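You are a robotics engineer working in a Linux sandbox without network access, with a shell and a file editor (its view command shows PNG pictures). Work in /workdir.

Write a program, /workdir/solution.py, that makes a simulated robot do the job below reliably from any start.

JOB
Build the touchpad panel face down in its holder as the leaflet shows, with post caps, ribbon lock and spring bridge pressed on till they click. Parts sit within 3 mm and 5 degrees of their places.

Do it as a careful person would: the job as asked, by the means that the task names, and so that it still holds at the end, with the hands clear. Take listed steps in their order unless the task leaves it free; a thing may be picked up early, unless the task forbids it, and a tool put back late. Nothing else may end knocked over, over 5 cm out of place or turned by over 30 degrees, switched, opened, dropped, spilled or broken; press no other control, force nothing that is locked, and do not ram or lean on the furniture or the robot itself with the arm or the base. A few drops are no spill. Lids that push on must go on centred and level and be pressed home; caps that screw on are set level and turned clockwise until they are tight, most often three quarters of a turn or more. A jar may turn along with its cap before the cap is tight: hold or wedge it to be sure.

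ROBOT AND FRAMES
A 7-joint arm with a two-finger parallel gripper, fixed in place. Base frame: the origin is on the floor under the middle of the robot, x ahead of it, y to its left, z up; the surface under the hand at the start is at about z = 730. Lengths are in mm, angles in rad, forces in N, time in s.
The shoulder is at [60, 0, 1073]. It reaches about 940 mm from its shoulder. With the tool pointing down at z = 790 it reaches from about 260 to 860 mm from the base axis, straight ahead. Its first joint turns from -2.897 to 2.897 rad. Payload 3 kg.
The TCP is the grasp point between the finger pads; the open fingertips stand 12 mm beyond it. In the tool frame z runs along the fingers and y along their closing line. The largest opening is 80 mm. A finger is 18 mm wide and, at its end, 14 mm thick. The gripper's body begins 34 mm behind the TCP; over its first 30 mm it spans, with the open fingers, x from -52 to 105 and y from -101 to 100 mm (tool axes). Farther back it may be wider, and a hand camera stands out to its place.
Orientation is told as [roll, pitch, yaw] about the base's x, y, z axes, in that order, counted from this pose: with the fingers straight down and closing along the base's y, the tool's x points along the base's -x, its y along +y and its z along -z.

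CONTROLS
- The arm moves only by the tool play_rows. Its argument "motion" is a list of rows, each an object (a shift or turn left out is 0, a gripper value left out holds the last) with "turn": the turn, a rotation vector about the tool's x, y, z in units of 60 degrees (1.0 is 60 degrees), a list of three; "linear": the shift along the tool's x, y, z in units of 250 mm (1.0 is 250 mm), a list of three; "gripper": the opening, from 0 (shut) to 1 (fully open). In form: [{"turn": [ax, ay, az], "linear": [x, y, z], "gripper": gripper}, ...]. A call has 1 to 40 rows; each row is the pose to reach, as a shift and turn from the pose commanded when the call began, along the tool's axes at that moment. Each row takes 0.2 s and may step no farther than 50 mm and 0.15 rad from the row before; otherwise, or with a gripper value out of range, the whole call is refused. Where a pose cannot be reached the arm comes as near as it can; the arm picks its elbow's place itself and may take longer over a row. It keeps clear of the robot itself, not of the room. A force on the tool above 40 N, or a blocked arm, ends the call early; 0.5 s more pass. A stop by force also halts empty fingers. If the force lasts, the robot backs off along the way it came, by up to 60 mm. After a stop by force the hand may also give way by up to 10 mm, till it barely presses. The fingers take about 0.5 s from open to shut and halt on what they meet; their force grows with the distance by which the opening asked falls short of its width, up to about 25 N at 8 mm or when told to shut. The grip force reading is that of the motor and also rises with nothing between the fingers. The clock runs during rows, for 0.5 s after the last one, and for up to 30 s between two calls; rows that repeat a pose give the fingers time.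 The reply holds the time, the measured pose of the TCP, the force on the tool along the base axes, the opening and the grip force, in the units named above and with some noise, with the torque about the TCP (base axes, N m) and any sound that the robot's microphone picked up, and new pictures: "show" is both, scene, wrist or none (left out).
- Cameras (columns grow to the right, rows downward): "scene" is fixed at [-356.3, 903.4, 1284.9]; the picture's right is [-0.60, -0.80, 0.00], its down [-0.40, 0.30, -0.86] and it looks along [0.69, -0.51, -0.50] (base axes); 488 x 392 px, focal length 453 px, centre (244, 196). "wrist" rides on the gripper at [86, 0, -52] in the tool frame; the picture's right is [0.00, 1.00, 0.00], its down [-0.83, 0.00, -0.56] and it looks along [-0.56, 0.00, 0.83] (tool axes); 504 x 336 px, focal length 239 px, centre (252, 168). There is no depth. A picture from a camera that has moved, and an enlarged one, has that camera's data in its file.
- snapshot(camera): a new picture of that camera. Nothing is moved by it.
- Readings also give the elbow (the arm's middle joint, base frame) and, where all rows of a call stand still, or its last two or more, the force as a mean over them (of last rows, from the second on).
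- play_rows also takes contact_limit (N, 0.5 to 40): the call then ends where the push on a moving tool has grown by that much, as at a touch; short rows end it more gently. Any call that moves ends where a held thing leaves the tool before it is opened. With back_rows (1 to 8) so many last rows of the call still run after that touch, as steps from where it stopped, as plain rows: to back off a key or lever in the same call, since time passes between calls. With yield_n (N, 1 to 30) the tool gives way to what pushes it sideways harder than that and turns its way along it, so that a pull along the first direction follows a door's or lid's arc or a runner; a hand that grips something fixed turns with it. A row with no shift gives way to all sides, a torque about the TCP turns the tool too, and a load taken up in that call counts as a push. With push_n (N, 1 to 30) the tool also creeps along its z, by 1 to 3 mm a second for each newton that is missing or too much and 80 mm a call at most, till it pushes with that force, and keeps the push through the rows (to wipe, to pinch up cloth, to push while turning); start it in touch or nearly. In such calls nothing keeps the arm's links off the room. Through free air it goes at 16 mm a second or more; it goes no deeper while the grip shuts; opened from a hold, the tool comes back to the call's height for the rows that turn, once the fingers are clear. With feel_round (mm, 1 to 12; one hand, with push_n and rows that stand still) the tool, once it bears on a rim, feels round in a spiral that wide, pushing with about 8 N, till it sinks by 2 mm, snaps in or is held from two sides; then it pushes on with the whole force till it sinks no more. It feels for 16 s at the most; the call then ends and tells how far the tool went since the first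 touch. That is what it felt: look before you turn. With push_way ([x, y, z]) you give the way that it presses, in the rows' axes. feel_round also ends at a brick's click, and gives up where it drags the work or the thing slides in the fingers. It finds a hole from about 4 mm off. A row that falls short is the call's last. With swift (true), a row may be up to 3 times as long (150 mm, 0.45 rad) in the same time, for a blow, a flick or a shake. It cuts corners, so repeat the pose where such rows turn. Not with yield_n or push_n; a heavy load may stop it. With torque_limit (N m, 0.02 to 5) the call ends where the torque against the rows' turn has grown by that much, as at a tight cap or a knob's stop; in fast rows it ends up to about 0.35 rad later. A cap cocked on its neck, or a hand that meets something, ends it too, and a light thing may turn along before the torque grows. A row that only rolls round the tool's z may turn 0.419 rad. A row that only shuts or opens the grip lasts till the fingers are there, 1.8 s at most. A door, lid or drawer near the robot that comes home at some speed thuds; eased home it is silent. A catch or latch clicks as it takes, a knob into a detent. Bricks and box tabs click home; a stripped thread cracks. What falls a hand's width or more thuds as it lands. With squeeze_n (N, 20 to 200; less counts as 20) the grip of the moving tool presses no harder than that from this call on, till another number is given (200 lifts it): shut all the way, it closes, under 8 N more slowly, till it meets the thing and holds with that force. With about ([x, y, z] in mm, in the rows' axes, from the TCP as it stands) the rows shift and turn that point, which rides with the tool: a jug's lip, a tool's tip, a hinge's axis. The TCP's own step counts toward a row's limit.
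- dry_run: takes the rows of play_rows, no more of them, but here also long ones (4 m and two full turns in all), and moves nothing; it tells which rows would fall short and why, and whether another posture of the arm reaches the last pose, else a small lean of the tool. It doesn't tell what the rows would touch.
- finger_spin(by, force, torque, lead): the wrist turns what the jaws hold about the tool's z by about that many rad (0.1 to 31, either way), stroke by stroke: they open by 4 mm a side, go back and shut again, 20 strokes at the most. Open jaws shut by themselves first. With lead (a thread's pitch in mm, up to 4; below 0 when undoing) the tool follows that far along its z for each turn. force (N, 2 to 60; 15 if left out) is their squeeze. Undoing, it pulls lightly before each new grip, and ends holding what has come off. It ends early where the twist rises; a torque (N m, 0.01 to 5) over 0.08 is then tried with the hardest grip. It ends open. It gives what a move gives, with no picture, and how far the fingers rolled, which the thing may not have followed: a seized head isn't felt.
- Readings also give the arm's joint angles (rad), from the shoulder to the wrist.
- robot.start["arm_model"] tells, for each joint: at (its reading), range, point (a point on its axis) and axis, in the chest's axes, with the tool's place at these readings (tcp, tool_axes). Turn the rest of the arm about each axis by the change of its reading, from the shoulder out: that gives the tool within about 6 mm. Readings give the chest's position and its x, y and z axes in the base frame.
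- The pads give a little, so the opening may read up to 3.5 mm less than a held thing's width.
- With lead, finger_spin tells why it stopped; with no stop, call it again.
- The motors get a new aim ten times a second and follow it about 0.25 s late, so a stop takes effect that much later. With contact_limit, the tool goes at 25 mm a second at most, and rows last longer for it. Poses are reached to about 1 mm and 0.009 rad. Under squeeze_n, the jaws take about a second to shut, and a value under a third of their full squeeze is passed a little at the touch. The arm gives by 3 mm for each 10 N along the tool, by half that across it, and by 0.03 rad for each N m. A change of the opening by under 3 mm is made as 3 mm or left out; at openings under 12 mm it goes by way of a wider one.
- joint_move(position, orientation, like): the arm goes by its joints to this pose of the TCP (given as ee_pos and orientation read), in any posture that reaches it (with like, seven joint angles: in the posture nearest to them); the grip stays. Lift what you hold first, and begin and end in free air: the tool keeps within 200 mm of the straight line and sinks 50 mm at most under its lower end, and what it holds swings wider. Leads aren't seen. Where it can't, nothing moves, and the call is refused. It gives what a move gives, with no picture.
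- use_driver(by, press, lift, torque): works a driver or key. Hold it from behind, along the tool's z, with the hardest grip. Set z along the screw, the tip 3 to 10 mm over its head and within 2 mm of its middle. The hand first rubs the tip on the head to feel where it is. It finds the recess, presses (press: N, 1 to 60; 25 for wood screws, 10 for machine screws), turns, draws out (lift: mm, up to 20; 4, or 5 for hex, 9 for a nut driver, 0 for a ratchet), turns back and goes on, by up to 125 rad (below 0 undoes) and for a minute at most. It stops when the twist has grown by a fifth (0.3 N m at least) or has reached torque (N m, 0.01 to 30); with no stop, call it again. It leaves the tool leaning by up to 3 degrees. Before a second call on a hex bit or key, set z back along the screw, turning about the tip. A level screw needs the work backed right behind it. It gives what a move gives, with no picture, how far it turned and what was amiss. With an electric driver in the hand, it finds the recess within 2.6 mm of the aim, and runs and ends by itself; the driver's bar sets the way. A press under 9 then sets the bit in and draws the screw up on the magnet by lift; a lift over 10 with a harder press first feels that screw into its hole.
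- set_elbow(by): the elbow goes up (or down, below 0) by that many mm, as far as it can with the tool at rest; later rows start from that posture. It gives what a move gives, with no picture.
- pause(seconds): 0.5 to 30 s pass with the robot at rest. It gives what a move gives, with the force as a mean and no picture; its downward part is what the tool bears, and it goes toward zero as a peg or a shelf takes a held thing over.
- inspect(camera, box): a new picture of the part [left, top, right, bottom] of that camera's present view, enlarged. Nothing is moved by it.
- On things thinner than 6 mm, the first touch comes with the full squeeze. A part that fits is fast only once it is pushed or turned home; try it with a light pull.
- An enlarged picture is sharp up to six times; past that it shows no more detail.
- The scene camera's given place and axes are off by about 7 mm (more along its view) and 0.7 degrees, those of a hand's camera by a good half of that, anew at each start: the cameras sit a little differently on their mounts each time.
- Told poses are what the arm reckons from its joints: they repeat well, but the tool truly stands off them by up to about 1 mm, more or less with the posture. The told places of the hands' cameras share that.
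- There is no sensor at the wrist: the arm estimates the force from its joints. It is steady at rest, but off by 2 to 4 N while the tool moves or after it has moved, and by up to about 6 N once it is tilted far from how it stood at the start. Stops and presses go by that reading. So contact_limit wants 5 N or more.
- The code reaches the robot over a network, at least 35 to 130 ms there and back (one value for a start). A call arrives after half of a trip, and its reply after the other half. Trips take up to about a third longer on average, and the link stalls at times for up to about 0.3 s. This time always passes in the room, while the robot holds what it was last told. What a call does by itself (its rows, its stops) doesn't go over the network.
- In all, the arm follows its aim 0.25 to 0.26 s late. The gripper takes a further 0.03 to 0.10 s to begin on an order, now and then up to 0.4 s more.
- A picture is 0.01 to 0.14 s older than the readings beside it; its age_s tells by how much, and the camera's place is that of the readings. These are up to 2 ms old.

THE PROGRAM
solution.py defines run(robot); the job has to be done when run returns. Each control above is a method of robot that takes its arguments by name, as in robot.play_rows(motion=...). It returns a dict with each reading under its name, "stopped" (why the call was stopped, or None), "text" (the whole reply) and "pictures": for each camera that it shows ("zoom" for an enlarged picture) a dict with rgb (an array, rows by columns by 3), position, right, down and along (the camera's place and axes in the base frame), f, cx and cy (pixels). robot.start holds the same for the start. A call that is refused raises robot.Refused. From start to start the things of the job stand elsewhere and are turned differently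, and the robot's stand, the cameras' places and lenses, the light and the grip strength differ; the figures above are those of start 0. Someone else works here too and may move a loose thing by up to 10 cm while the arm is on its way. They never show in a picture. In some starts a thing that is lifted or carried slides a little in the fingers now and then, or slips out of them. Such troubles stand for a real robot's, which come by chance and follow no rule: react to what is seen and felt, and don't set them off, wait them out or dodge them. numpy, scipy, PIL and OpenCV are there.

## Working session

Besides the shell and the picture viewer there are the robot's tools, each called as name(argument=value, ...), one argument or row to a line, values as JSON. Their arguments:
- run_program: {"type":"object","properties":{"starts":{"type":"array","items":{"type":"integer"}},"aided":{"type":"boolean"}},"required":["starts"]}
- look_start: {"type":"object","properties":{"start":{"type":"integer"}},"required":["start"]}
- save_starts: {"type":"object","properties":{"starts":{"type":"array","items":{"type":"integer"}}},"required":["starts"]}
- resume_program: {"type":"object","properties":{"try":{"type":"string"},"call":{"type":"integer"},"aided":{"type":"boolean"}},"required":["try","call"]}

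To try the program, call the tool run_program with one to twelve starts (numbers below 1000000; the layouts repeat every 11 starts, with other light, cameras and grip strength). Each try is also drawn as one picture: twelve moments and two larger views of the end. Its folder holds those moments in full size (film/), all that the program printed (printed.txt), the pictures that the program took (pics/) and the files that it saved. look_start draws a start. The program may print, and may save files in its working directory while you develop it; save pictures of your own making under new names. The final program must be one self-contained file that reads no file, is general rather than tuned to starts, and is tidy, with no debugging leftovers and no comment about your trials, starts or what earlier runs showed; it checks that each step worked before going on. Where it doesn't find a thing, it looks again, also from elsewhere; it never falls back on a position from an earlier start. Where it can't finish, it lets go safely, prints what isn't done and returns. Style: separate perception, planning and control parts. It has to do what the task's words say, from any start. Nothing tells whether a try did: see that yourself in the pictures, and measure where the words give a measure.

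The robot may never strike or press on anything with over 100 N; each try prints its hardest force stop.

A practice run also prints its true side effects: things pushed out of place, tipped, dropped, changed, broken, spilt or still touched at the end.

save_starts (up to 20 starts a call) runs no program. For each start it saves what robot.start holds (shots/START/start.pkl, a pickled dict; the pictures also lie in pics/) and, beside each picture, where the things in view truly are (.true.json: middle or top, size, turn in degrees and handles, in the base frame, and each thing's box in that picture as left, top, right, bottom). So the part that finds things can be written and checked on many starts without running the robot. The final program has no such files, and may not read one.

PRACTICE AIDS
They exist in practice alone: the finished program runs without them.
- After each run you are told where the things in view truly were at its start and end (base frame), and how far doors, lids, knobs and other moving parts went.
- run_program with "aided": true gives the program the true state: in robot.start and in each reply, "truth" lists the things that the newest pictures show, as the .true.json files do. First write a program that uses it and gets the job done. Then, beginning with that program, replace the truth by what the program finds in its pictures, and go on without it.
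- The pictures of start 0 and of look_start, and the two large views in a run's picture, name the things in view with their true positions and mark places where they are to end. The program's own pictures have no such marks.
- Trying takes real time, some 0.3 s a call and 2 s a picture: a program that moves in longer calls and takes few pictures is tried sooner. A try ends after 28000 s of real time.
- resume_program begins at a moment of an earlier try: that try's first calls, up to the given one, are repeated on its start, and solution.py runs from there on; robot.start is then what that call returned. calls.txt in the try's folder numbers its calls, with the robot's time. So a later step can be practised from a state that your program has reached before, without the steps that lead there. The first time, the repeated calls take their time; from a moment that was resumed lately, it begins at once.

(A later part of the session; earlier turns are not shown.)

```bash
sub(f,'        if point is None:\n','        if point is None or half > 160:\n')

open('src/h_task.py','w').write('''

# ---------------------------------------------------------------------------
# The job: getting about, and looking for things
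# ---------------------------------------------------------------------------

ROUGH_TABLE_Z = 730.0


@dataclass(eq=False)
class Hold:
    """A part in the fingers: its pose in the tool's frame, their opening on it, and the pose last seen."""
    kind: Kind
    pose: np.ndarray
    opening: float
    seen: np.ndarray = None


class Scout:
    """Moves the hand about the table and keeps track of what is on it."""
    SURVEY = [(260, -20, 0), (260, -200, 0), (0, -200, 0), (-260, -200, 0), (-260, -20, 0)]
    FURTHER_SURVEY = [(0, -50, 0), (380, -100, -0.6), (380, 60, 0.3), (130, 20, -1.2), (-130, 20, 1.2),
                      (-380, 60, -0.3), (-380, -100, 0.6), (-130, -130, 0), (130, -130, 0)]
    SURE_MERIT = 0.42

    def __init__(self, robot):
        self.arm = Arm(robot)
        self.kinematics = Kinematics(robot.start)
        self.world = self.planner = None
        self.hold = None
        self.stray = None  # a part that is unaccounted for, where it was last

    def check_hold(self):
        hold, arm = self.hold, self.arm
        if hold is not None and (arm.opening < hold.opening - 3.5 or "left the tool" in (arm.reply["stopped"] or "")):
            self.hold, self.stray = None, Item(hold.kind, arm.pose @ hold.pose)
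            dbg('DROPPED', hold.kind.name, self.arm.reply['stopped'], apply(inverse(self.world.frame), self.arm.pose[:3, 3]))  #DBG
            raise Failure(f"the {hold.kind.name} slipped out of the fingers")

    def travel(self, target):
        """Goes to the target by a clear route, with whatever the hand holds."""
        arm = self.arm
        load = NO_LOAD if self.hold is None else apply(self.hold.pose, self.hold.kind.shape.skin)
        for via, joints in self.planner.route(arm.joints, target, arm.opening, self.world.obstacles(), load):
            arm.swing(via, joints)
            dbg('swing', arm.reply['time_s'], arm.reply['stopped'], np.round(arm.joints - joints, 2).tolist() if np.abs(arm.joints - joints).max() > .1 else '')  #DBG
            self.check_hold()
            if arm.reply["stopped"]:
                raise Failure("the arm was stopped on its way")

    def visit(self, targets):
        """Comes to rest at each of the targets in turn, leaving out those that it cannot get to."""
        for target in targets:
            try:
                self.travel(target)
            except NoWay:
                continue
            self.arm.settle()
            yield target

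    def lookout(self, position, turn=0.0):
        """A pose high over the table from which the camera looks outward."""
        bearing, radius = self.kinematics.bearing(position), max(self.kinematics.distance(position), 370)
        place = self.kinematics.shoulder[:2] + radius * np.array([np.cos(bearing), np.sin(bearing)])
        return tool_pose((*place, ROUGH_TABLE_Z + (260 if radius < 520 else 225)), bearing + turn)

    def swing_to_lookout(self, position):
        """Goes to a lookout while nothing is known yet of what stands on the table."""
        target = self.lookout(position)
        joints = self.kinematics.solve(target)
        if joints is not None:
            self.arm.swing(target, joints)
            self.arm.settle()

    def find_frame(self):
        """Leaves the hand over the frame. Gives the frame's pose and a picture of it."""
        arm, shoulder = self.arm, self.kinematics.shoulder
        glances = [arm.look_from_scene, arm.look]
        for bearing in (None, None, 0.0, 0.6, 1.2, -0.5):
            if bearing is not None:
                self.swing_to_lookout(shoulder + [np.cos(bearing), np.sin(bearing), 0])
            frame = spot_frame(glances.pop(0)() if glances else arm.look(), ROUGH_TABLE_Z, (400, 150), 650)
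            if frame is None:
                continue
            self.swing_to_lookout(frame[:3, 3] - 190 * unit((frame[:3, 3] - shoulder) * [1, 1, 0]))
            picture = arm.look()
            frame = spot_frame(picture, ROUGH_TABLE_Z, frame[:2, 3], 200)
            if frame is not None:
                frame = fit(picture, FRAME, frame, (4, 4, 0.5, 0.002, 0.002, 0.04), [picture.hand]).pose
                if fit(picture, FRAME, frame, LOOSE, [picture.hand]).support > 0.5:
                    return level_pose(*frame[:3, 3], yaw_of(frame)), picture
        raise Failure("the frame was not found")

    def get_bearings(self):
        """Finds the frame and the leaflet, and measures how the camera sits on the hand."""
        arm = self.arm
        frame, overview = self.find_frame()
        world = self.world = World(frame, table_tone(overview, frame))
        world.chart(overview)
        self.planner = Planner(self.kinematics, world, arm.mount)
        tag('cal')  #DBG
        sides = ((35, 0, np.pi), (0, 10, np.pi / 2), (-35, 0, 0), (0, -10, -np.pi / 2))
        views = [arm.look() for _ in self.visit(world.bench @ tool_pose((x, y, 100), yaw) for x, y, yaw in sides)]
        arm.grip(25)
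        finger_views = views[-1:] + [arm.look(arm.pose[:3, 3])]
        arm.grip(80)
        arm.mount, world.frame = calibrate(views, finger_views, arm.mount, frame)
        self.planner = Planner(self.kinematics, world, arm.mount)
        dbg('mount', twist_of(arm.mount), 'frame', twist_of(world.frame), [round(fit(p, FRAME, world.frame, ON_LEVEL, [p.hand]).support, 2) for p in views])  #DBG

    def survey(self, kinds):
        """Looks over the table till a loose part has been found for each of these kinds."""
        world, pictures = self.world, []
        wanted = Counter(SPACER if kind is SPRING else kind for kind in kinds)
        tag('survey')  #DBG
        for views in (self.SURVEY, self.FURTHER_SURVEY):
            for _ in self.visit(self.lookout(apply(world.bench, (x, y, 0)), turn) for x, y, turn in views):
                pictures.append(self.arm.look())
                world.chart(pictures[-1])
            if world.leaflet is not None:
                world.leaflet = fit_leaflet(pictures, shifted(world.leaflet, (world.table_z - world.leaflet[2, 3]) * UP))
                dbg('leaflet', twist_of(inverse(world.bench) @ world.leaflet), world.seen_low, world.seen_high)  #DBG
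            if world.take_stock(pictures, wanted, self.kinematics.may_reach):
                return

    def give_up_on(self, item, reason):
        """Takes a loose item off the list, to be searched for."""
        self.world.loose.remove(item)
        self.stray = item
        raise Failure(f"the {item.kind.name} {reason}")

    def examine(self, item):
        """Looks at a loose item from where the hand is and brings it up to date. Tells whether it was as expected."""
        arm, world, size = self.arm, self.world, item.kind.size.max()
        tag(item.kind.name + ' table')  #DBG
        arm.settle()
        near = world.find_again(arm.look(apply(item.pose, 8 * UP), 56 if size < 50 else 84), item, 16) if size < 80 else None
        seen = near = near or world.find_again(arm.look(), item, 130)
        if seen is None:
            for _ in self.visit([self.lookout(self.planner.raised(item.pose, 0, 100)[:3, 3])]):
                seen = world.find_again(arm.look(), item, 150)
        if seen is None:
            self.give_up_on(item, "is not where it was")
        if item.kind.turns == 2 and abs(yaw_of(inverse(item.pose) @ seen.pose)) > np.pi / 2:
            seen.pose = seen.pose @ level_pose(0, 0, 0, np.pi)
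        expected = (near is not None and seen.kind is item.kind and gap(seen.pose, item.pose) < 8
                    and abs(yaw_of(inverse(item.pose) @ seen.pose)) < 0.15)
        dbg('examined', seen.kind.name, twist_of(inverse(item.pose) @ seen.pose), expected, err(seen))  #DBG
        item.kind, item.pose = seen.kind, seen.pose
        return expected

    def close_views(self, item):
        """Pictures of the item from two sides."""
        point, size = item.middle[:3, 3], item.kind.size.max()
        tag('close')  #DBG
        return [self.arm.look(point, max(56, 1.1 * size + 25))
                for _ in islice(self.visit(self.planner.viewpoints(point, 60 + 0.5 * size)), 2)]

    def comb(self, kind, place):
        """What may be a part of this kind, in enlarged pictures round a place. Best first."""
        arm, world, found = self.arm, self.world, []
        tag('comb')  #DBG
        for x, y in sorted(product((0, -105, 105), (0, -125, 125)), key=norm):
            point = place + arm.pose[:3, :2] @ (x, y)
            picture = arm.look(point, 58 + 0.45 * kind.size.max())
            found += [world.weigh([picture], guess) for guess in world.guess_fallen(picture, kind, point, 75, 2)]
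            if any(item.merit > 0.55 for item in found):
                break
        kept = []
        for item in sorted(found, key=lambda item: -item.merit):
            if (item.merit > 0.25 and self.kinematics.may_reach(item.pose[:3, 3])
                    and not any(item.overlaps(other) for other in kept)):
                kept.append(item)
        dbg('combed', [(apply(inverse(world.frame), i.middle[:3, 3]).round().tolist(), round(float(tilt_of(i.pose)), 2), round(float(i.merit), 2)) for i in kept])  #DBG
        return kept

    def search(self, kind, near):
        """Looks for a part that may lie anyhow: near where it was last, then all over the table."""
        world = self.world
        sweep = [(apply(world.bench, (x, y, 0)), 1) for y in (-110, 110) for x in (0, -320, 320)]
        for place, looks in [(near, 3)] + sweep:
            place = np.r_[place[:2], world.level_under(place[None])]
            for _ in islice(self.visit(self.planner.viewpoints(place + 15 * UP, 200)), looks):
                for rough in self.comb(kind, place)[:3]:
                    pictures = self.close_views(rough)
                    guesses = [guess for picture in pictures[:1]
                               for guess in world.guess_fallen(picture, kind, rough.middle[:3, 3], 8 + kind.span / 8, 2)]
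                    item = max((world.weigh(pictures, guess) for guess in guesses + [rough] if pictures),
                               key=lambda item: item.merit, default=rough)
                    dbg('identified', apply(inverse(world.frame), item.middle[:3, 3]).round(), round(float(tilt_of(item.pose)), 2), round(float(item.merit), 2), item.dbg, err(item))  #DBG
                    if item.merit > self.SURE_MERIT:
                        return item
        return None


# ---------------------------------------------------------------------------
# The job: handling loose parts
# ---------------------------------------------------------------------------

class Handler(Scout):
    """Picks parts up from the table, and brings back those that fell."""

    def approach(self, item, grasp):
        self.travel(item.pose @ grasp.tool @ pose((0, 0, -100 if item.kind.size.max() > 150 else -65)))

    def take(self, item, grasp):
        """Comes down on the item and shuts the fingers on it."""
        arm, target = self.arm, item.pose @ grasp.tool
        arm.move(target @ pose((0, 0, item.kind.grip.tips - 37)), opening=grasp.opening)
        arm.move(target, step=5, contact_limit=10)
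        miss = twist_of(inverse(target) @ arm.pose)
        if norm(miss[:3]) < 4:
            arm.grip(0)
        dbg('take', arm.reply['time_s'], miss, arm.opening, arm.reply['grasp_force'], arm.reply['stopped'])  #DBG
        if norm(miss[:3]) >= 4 or abs(arm.opening - grasp.width) > 4.5:
            arm.grip(grasp.opening)
            arm.move(target @ APPROACH, step=15)
            raise Failure(f"the {item.kind.name} could not be gripped")
        self.world.loose = [other for other in self.world.loose if other is not item]
        miss *= [1, 0, 1, 0, 1, 0]
        self.hold, self.stray = Hold(item.kind, inverse(pose(miss[:3], miss[3:])) @ grasp.held, arm.opening), None

    def let_go(self):
        """Opens the fingers a little and draws the hand back along them."""
        self.hold, self.stray = None, Item(self.hold.kind, self.arm.pose @ self.hold.pose)
        self.arm.grip(self.arm.opening + RELEASE + 1)
        self.arm.draw_back(55)

    def lift_off(self):
        self.arm.shift(3 * UP, rest=0)
        self.check_hold()
        self.arm.draw_back(45)
        self.check_hold()

    def set_down(self, place):
        """Puts the lifted part on the table."""
        target = place @ inverse(self.hold.pose)
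        self.travel(shifted(target, 35 * UP))
        self.arm.move(shifted(target, 10 * UP), step=15, rest=0)
        self.check_hold()
        self.arm.move(shifted(target, -3 * UP), step=3, contact_limit=7)
        dbg('set down', twist_of(inverse(target) @ self.arm.pose), apply(inverse(self.world.frame), place[:3, 3]).round(), round(float(tilt_of(place)), 2))  #DBG
        self.check_hold()
        self.let_go()

    def free_place(self, item, grasp, seat):
        place = self.planner.resting_place(item, grasp, seat)
        if place is None:
            raise Failure(f"there is no room to set down the {item.kind.name}")
        return place

    def free_hand(self, seat):
        """Puts back on the table what the fingers hold, and leaves them open, clear of everything."""
        arm, hold = self.arm, self.hold
        if hold is not None:
            self.lift_off()
            grasp = Grasp(inverse(hold.pose), hold.pose, hold.opening, hold.opening + RELEASE + 1)
            self.set_down(self.free_place(Item(hold.kind, arm.pose @ hold.pose), grasp, seat))
        if arm.pose[2, 3] < self.world.table_z + 90:
            arm.shift((self.world.table_z + 90 - arm.pose[2, 3]) * UP, step=15)
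        arm.grip(80)

    def recover(self, seat):
        """Finds the stray part and brings it to stand upright on the table."""
        world, planner, kind = self.world, self.planner, self.stray.kind.upright or self.stray.kind
        for _ in range(6):
            item = self.stray = self.search(kind, self.stray.pose[:3, 3])
            if item is None:
                return
            on_table = world.is_on_table(item)
            if on_table and item.kind is kind:
                self.stray = None
                world.loose.append(Item(kind, level_pose(*item.pose[:2, 3], world.table_z, yaw_of(item.pose))))
                return
            grasp, place = on_table and planner.tipping(item) or (planner.any_grasp(item), None)
            if grasp is None:
                raise Failure(f"the fallen {kind.name} cannot be reached")
            dbg('recover', getattr(grasp, 'dbg', 'tip'))  #DBG
            place = self.free_place(item, grasp, seat) if place is None else place
            self.approach(item, grasp)
            self.take(item, grasp)
            self.lift_off()
            self.set_down(place)
            self.arm.grip(80)
        raise Failure(f"the fallen {kind.name} could not be stood up")

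    def candidates(self, kind):
        """The loose parts that may be of this kind, nearest first."""
        loose = sorted(self.world.loose, key=lambda item: gap(item.pose, self.arm.pose))
        found = [item for item in loose if item.kind is kind]
        return found or [item for item in loose if kind is SPRING and item.kind is SPACER]

    def fetch(self, kind, seat):
        """Picks up a part of this kind, first moving it to a better place if need be. Gives its pose on the seat."""
        planner = self.planner
        for _ in range(8):
            items = self.candidates(kind)
            if not items:
                self.stray = Item(kind, self.world.frame)
                raise Failure(f"no {kind.name} was found")
            item, plan = next(((item, plan) for item in items if (plan := planner.to_seat(item, seat))), (items[0], None))
            grasp = plan[0] if plan else planner.any_grasp(item)
            if grasp is None:
                self.give_up_on(item, "cannot be reached")
            dbg('fetch', item.kind.name, getattr(grasp, 'dbg', ''), apply(inverse(self.world.bench), item.pose[:3, 3]).round())  #DBG
            self.approach(item, grasp)
            if not self.examine(item) or item.kind is not kind:
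                continue
            if plan:
                self.take(item, grasp)
                return plan[1]
            place = self.free_place(item, grasp, seat)
            self.take(item, grasp)
            self.lift_off()
            self.set_down(place)
            self.world.loose.append(Item(kind, place))
            self.stray = None
        self.stray = Item(kind, self.world.frame)
        raise Failure(f"no {kind.name} could be picked up")


# ---------------------------------------------------------------------------
# The job: fitting the parts
# ---------------------------------------------------------------------------

def differ(a, b, sideways, upward, turn):
    """Whether two poses differ by more than this."""
    twist = twist_of(inverse(a) @ b)
    return norm(twist[:2]) > sideways or abs(twist[2]) > upward or norm(twist[3:]) > turn


class Assembler(Handler):
    """Fits the parts one by one."""
    ATTEMPTS = 8
    PRESS = 27

    def __init__(self, robot):
        super().__init__(robot)
        self.steps = list(STEPS)
        self.clicks_before = 0

    @property
    def clicked(self):
        return self.arm.clicks > self.clicks_before

    def watch_hold(self):
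        """Looks how the part lies in the fingers, and follows it if it has slid. Gives the picture."""
        arm, hold = self.arm, self.hold
        size = hold.kind.size.max()
        picture = arm.look(apply(arm.pose, 12 * UP), 70) if size < 50 else arm.look()
        guess = arm.pose @ hold.pose
        seen = fit(picture, hold.kind.shape, guess, (0.7, 0.4, 2, 0.01, 0.03, 0.01), [picture.hand], arm.pose)
        if seen.support < 0.75:
            wide = fit(picture, hold.kind.shape, guess, (3, 0.4, 3, 0.01, 0.1, 0.01), [picture.hand], arm.pose)
            seen = wide if wide.support > seen.support + 0.12 else seen
        dbg('held', twist_of(inverse(arm.pose) @ seen.pose @ inverse(hold.pose)), round(seen.support, 2), seen.count, err(Item(hold.kind, arm.pose @ hold.pose), arm.pose))  #DBG
        if seen.support > 0.5:
            in_hand = inverse(arm.pose) @ seen.pose
            if size > 105 or differ(in_hand, hold.pose, 2, 3.5, 0.08):
                hold.pose = in_hand
            elif hold.seen is not None and hold.kind is not SPRING:
                hold.pose = in_hand @ inverse(hold.seen) @ hold.pose
            hold.seen = in_hand
        return picture

    def height_over(self, goal):
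        return (self.arm.pose @ self.hold.pose)[2, 3] - goal[2, 3]

    def carry(self, goal):
        """Lifts the part clear of all else and brings it over its seat."""
        arm, world = self.arm, self.world
        tag(self.hold.kind.name + ' gripped')  #DBG
        self.watch_hold()
        level = 12 + max([world.frame[2, 3] + 34] + [item.pose[2, 3] + item.kind.height for item in world.built])
        arm.shift((level - world.table_z) * UP, step=15)
        self.check_hold()
        self.travel(shifted(goal, (level - goal[2, 3]) * UP) @ inverse(self.hold.pose))

    def line_up(self, goal):
        """Sets the held part just over its guides by sight. Gives the seat as it is seen from there."""
        arm, world, kind = self.arm, self.world, self.hold.kind
        arm.move(shifted(goal, (kind.entry + 7) * UP) @ inverse(self.hold.pose), step=12)
        self.check_hold()
        tag(kind.name + ' hand')  #DBG
        picture = self.watch_hold()
        blockers = [picture.hand, (kind.shape, arm.pose @ self.hold.pose)] + [item.solid for item in world.built]
        seen = fit(picture, FRAME, world.frame, (0.6, 0.6, 0.15, 0.001, 0.001, 0.002), blockers)
        dbg('local frame', twist_of(inverse(world.frame) @ seen.pose), round(seen.support, 2), seen.count)  #DBG
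        if seen.support > 0.6 and seen.count > 20:
            goal = seen.pose @ inverse(world.frame) @ goal
        if not kind.turns:
            goal = level_pose(*goal[:3, 3], yaw_of(arm.pose @ self.hold.pose))
        hover = shifted(goal, (kind.entry + 3) * UP) @ inverse(self.hold.pose)
        arm.move(hover)
        self.check_hold()
        arm.trim(hover, self.hold.pose[:3, 3])
        self.check_hold()
        say(self, 'hover', goal)  #DBG
        return goal

    def insert(self, goal):
        """Lowers the held part onto its seat, feeling for the way in if it catches, and presses it
        if it is one that clicks. Tells whether it went in."""
        arm, kind = self.arm, self.hold.kind
        engaged = min(kind.entry - 1.6, 5)
        arm.shift(-(self.height_over(goal) + 3) * UP, step=2.5, contact_limit=7)
        self.check_hold()
        say(self, 'lower', goal)  #DBG
        if self.height_over(goal) > engaged:
            arm.push(10, 4, feel_round=3)
            self.check_hold()
            say(self, 'feel', goal)  #DBG
            sunk = self.height_over(goal) <= engaged + 0.6
            arm.ease(10)
            self.check_hold()
            if not sunk and not (kind.clicks and self.clicked):
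                return False
        if kind.clicks and not self.clicked:
            arm.push(self.PRESS, 8)
            self.check_hold()
            say(self, 'push', goal)  #DBG
            arm.ease(self.PRESS)
            self.check_hold()
        return True

    def mount(self, goal):
        """Puts the held part in its place and lets go of it. Gives that place as it was seen."""
        self.carry(goal)
        for _ in range(3):
            aim = self.line_up(goal)
            if self.insert(aim):
                self.let_go()
                return aim
        raise Failure(f"the {self.hold.kind.name} does not go into its place")

    def press_home(self, kind, goal):
        """Presses a part that has not clicked with the shut fingertips."""
        arm = self.arm
        on_top = tool_pose(apply(goal, (kind.height + 12) * UP), yaw_of(arm.pose))
        arm.grip(0)
        self.travel(shifted(on_top, (kind.entry + 12) * UP))
        arm.move(on_top, step=2.5, contact_limit=7)
        arm.push(30, 10)
        height = arm.pose[2, 3] - on_top[2, 3]
        dbg('pressed', height, self.clicked)  #DBG
        arm.ease(30)
        arm.draw_back(45, opening=60)
        if not self.clicked and height > 1.5:
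            raise Failure(f"the {kind.name} does not click")

    def sits(self, kind, goal, raised=0.0):
        """Whether the part is seen in its place, or raised over it by no more than this."""
        def shown_by(pictures):
            middle = shifted(goal, raised / 2 * UP)
            spread = (1, 1, 1 + raised / 2, 0.01, 0.01, 0.01 if kind.turns else 1e-4)
            seen = fit_together(pictures, kind.shape, middle, spread, [item.solid for item in self.world.built])
            dbg('placed', twist_of(inverse(goal) @ seen.pose), round(seen.support, 2), seen.count, err(Item(kind, goal)))  #DBG
            return seen.support > 0.5 and not differ(middle, seen.pose, 2.5, 2.2 + raised / 2, 0.06)

        tag(kind.name + ' placed')  #DBG
        picture = self.arm.look(apply(goal, 8 * UP), 84) if kind.size.max() < 50 else self.arm.look()
        return shown_by([picture]) or shown_by(self.close_views(Item(kind, goal)))

    def install(self, kind, seat):
        """Fits one part, going on from whatever state the attempt before has left."""
        goal = seat
        if not (self.stray is not None and gap(self.stray.pose, seat) < 15 + kind.size.min() / 2
                and self.sits(kind, seat, kind.entry if kind.clicks else 0)):
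            if self.stray is not None:
                self.recover(seat)
            goal = self.fetch(kind, seat)
            self.clicks_before = self.arm.clicks
            goal = self.mount(goal)
        if kind.clicks and not self.clicked:
            self.press_home(kind, goal)
        self.arm.grip(60)
        if not self.sits(kind, goal):
            raise Failure(f"the {kind.name} does not sit in its place")
        self.world.built.append(Item(kind, goal))
        self.stray = None

    def assemble(self):
        self.get_bearings()
        self.survey(kind for kind, _ in self.steps)
        while self.steps:
            kind, seat = self.steps[0][0], self.world.frame @ pose(self.steps[0][1])
            dbg('STEP', kind.name, self.steps[0][1], self.arm.reply['time_s'])  #DBG
            for attempt in range(self.ATTEMPTS):
                try:
                    if attempt:
                        self.free_hand(seat)
                    if attempt >= 2 and self.stray is None:
                        self.survey(kind for kind, _ in self.steps)
                    self.install(kind, seat)
                    break
                except Failure as failure:
                    dbg('FAIL', failure)  #DBG
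                    print(f"Trouble: {failure}.")
            else:
                raise Failure(f"the {kind.name} could not be fitted")
            self.steps.pop(0)

    def stand_clear(self):
        """Leaves the hand empty and well over the table."""
        if self.world is None:
            return
        try:
            self.free_hand(self.world.frame)
        except Failure:
            if self.hold is not None:
                self.arm.shift(-150 * UP, step=5, contact_limit=7)
                self.let_go()
        self.arm.shift(50 * UP, opening=80)


def run(robot):
    assembler = Assembler(robot)
    try:
        assembler.assemble()
        print("The touchpad panel is built.")
    except Failure as failure:
        print(f"Stopped: {failure}. Not fitted: {', '.join(kind.name for kind, _ in assembler.steps)}.")
    finally:
        assembler.stand_clear()
    finish(assembler)  #DBG
''')
f='src/e_finder.py'
sub(f,'"""A score and a rough pose of the frame: it is light, with dark windows and a dark border."""','"""A rough pose of the frame, or None. It is light, with dark windows and a dark border."""')
sub(f,'return (found[0][0], shifted(found[0][1], (0, 0, -5))) if found else (0, None)','return shifted(found[0][1], (0, 0, -5)) if found else None')
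f='dev/x_log.py'
sub(f,'A.holding.pose','A.hold.pose')
sub(f,"c=apply(item.pose,(0,0,item.kind.height/2));","c=item.middle[:3,3];")
E
dev/build.sh dev/x_log.py; cd dev; cat > h10.py <<'E'
from u import *
from k10 import world_of
st=ld('../shots/0/start.pkl'); K=Kinematics(st)
mount=pose((86,0,-52)); mount[:3,:3]=np.c_[[0,1,0],[-.83,0,-.56],[-.56,0,.83]]
KN={k.name:k for k,_ in STEPS}
def setup(s):
    W,P,T=world_of(s); W.loose=[]
    for t in T:
        if t['name'] in KN:
            it=Item(KN[t['name']],level_pose(*t['centre'][:2],W.table_z,np.radians(t['yaw'])))
            if not any(gap(it.pose,o.pose)<6 for o in W.loose): W.loose.append(it)
    return W,Planner(K,W,mount)
if __name__=='__main__':
 for s in map(int,sys.argv[1:]):
    W,pl=setup(s); F=W.frame; out=[]; t0=time.time(); q=K.solve(tool_pose(F[:3,3]+[0,0,100],0.8))
    for kind,seat in STEPS:
        it=[i for i in W.loose if i.kind is kind][0]; S=F@pose(seat)
        r=pl.to_seat(it,S)
        if r is None:
            t1=time.time(); g=pl.any_grasp(it)
            pos=apply(inverse(W.bench),it.pose[:3,3])[:2].round()
            if g is None: out.append(f'\n   NO {kind.name} {pos} r{K.distance(it.pose[:3,3]):.0f}'); W.loose.remove(it); continue
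            rp=pl.resting_place(it,g,S); qq=K.solve(it.pose@g.tool)
            out.append(f'\n   fetch {kind.name} {pos} r{K.distance(it.pose[:3,3]):.0f} {g.dbg} t{time.time()-t1:.0f} q7 {qq[6]:.1f} clr {pl.clearance(qq,g.opening,W.obstacles(it)):.0f} -> '+('None' if rp is None else str(apply(inverse(W.bench),rp[:3,3])[:2].round())))
            if rp is None: W.loose.remove(it); continue
            it.pose=rp; r=pl.to_seat(it,S)
        g,goal=r; qa=K.solve(it.pose@g.tool); qb=K.solve(goal@g.tool)
        ca,cb=pl.clearance(qa,g.opening,W.obstacles(it)),pl.clearance(qb,kind.grip.width+7,W.obstacles(it))
        r1=pl.route(q,it.pose@g.tool@APPROACH,80,W.obstacles())
        r2=pl.route(r1[-1][1],shifted(goal@g.tool,(0,0,max(kind.entry+8,52-seat[2]))),kind.grip.width,W.obstacles(it),apply(g.held,kind.shape.skin)); q=r2[-1][1]
        out+=[f'{kind.name.split()[-1][:4]} {ca:.0f}/{cb:.0f} {qb[6]:.0f};']*int(ca<6 or cb<2 or abs(qb[6])>2.5)
        W.loose.remove(it); W.built.append(Item(kind,goal))
    print(s%11,'%.1fs'%(time.time()-t0),*out)
E
python3 h10.py 23 24 25 26 27 > /tmp/o1.txt 2>&1 & python3 h10.py 28 29 30 31 32 33 > /tmp/o2.txt 2>&1; wait; cat /tmp/o1.txt /tmp/o2.txt
```

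```text
1 243.9s touc 11/14 -3; lens 15/2 0; 
   fetch post cap [ 8. 84.] r649 ([-3.2, -0.1, 0.0, 0.0, 0.25, 0.0], 3.6) t233 q7 -0.1 clr 3 -> [ -0. 100.]
2 14.4s lens 15/2 0; 
   fetch backing plate [-377.   89.] r829 ([0.0, 0.3, 0.0, 0.0, 0.0, 0.0], 1.5) t4 q7 0.8 clr 15 -> [-340.   40.] butt 6/2 0;
3 13.9s lens 15/2 0; 
   fetch backing plate [-366.  138.] r816 ([3.14, 0.2, 0.0, 0.0, 0.0, 0.0], 1.1) t3 q7 0.3 clr 15 -> [-340.  100.]
4 21.9s 
   fetch touchpad [259. 114.] r818 ([4.71, 0.4, 6.0, 0.0, 0.0, 0.0], 2.9) t4 q7 -0.5 clr 15 -> [260.  60.] lens 15/2 0; 
   fetch backing plate [-391.  102.] r860 ([3.14, 0.4, 0.0, 0.0, 0.0, 0.0], 1.9) t3 q7 0.1 clr 8 -> [-380.    0.] 
   fetch post cap [186. 157.] r840 ([-2.61, 0.3, 0.0, 0.0, 0.0, 0.0], 1.7) t4 q7 -0.5 clr 9 -> [200.  80.]
5 20.9s lens 8/2 0; 
   fetch backing plate [-360.   97.] r864 ([3.14, 0.4, 0.0, 0.0, 0.25, 0.0], 3.1) t5 q7 -0.4 clr 8 -> [-300.   20.] cap 1/5 0; 
   fetch ribbon lock [ 55. 107.] r768 ([1.57, 0.0, 0.0, 0.0, 0.0, 0.0], 2.0) t7 q7 0.4 clr 9 -> [200.  60.] butt 2/2 -0;
Traceback (most recent call last):
  File "/workdir/dev/h10.py", line 1, in <module>
    from u import *
  File "/workdir/dev/u.py", line 7, in <module>
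    np.set_printoptions(precision=3,suppress=True,linewidth=160)
    ^^
NameError: name 'np' is not defined
```

```bash
cd /workdir && ls src dev runs | head -120 && wc -l src/*.py && cat dev/build.sh
```

```text
dev:
build.sh
cal016.pkl
cases.pkl
collect1.py
f1.py
f2.py
f3.py
f4.py
f5.py
g1.py
g2.py
g3.py
g4.py
h1.py
h10.py
h11.py
h12.py
h13.py
h2.py
h3.py
h4.py
h5.py
h6.py
h7.py
h8.py
h9.py
k1.py
k10.py
k11.py
k2.py
k3.py
k4.py
k5.py
k6.py
k7.py
k8.py
k9.py
leaf.py
lib0.py
m.py
m1.py
m2.py
m3.py
m4.py
m5.py
m6.py
meas.py
mont.py
mount8.pkl
par8.pkl
s1.py
s2.py
sol.py
sol_015.py
sol_016.py
src_017
truth.pkl
u.py
x_drop.py
x_exp.py
x_log.py
x_proto.py
x_truth.py

runs:
002_start1
003_start8
004_start8
005_start8
006_start8
007_start8
008_start8
009_start11
009_start12
009_start13
009_start14
009_start15
009_start16
009_start17
009_start18
009_start19
009_start20
009_start21
010_start8
011_start8
012_start8
013_start8
014_start8
015_start22
016_start23
016_start24
016_start25
016_start26
016_start27
016_start28
016_start29
016_start30
016_start31
016_start32
016_start33
017_start34
017_start35
017_start36
017_start37
017_start38
017_start40
017_start41
017_start42
017_start43
017_start44
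017_start45
017_start46

src:
a_geometry.py
b_shapes.py
c_parts.py
d_vision.py
e_finder.py
   90 src/a_geometry.py
  161 src/b_shapes.py
  205 src/c_parts.py
  277 src/d_vision.py
  387 src/e_finder.py
  267 src/f_planning.py
  102 src/g_control.py
  525 src/h_task.py
 2014 total
#!/bin/bash
# usage: build.sh [extra files appended]  -> solution.py ; always refreshes dev/sol.py (no extras)
cd /workdir
cat src/*.py > dev/sol.py
cat src/*.py "$@" > solution.py
python3 -m py_compile solution.py
```

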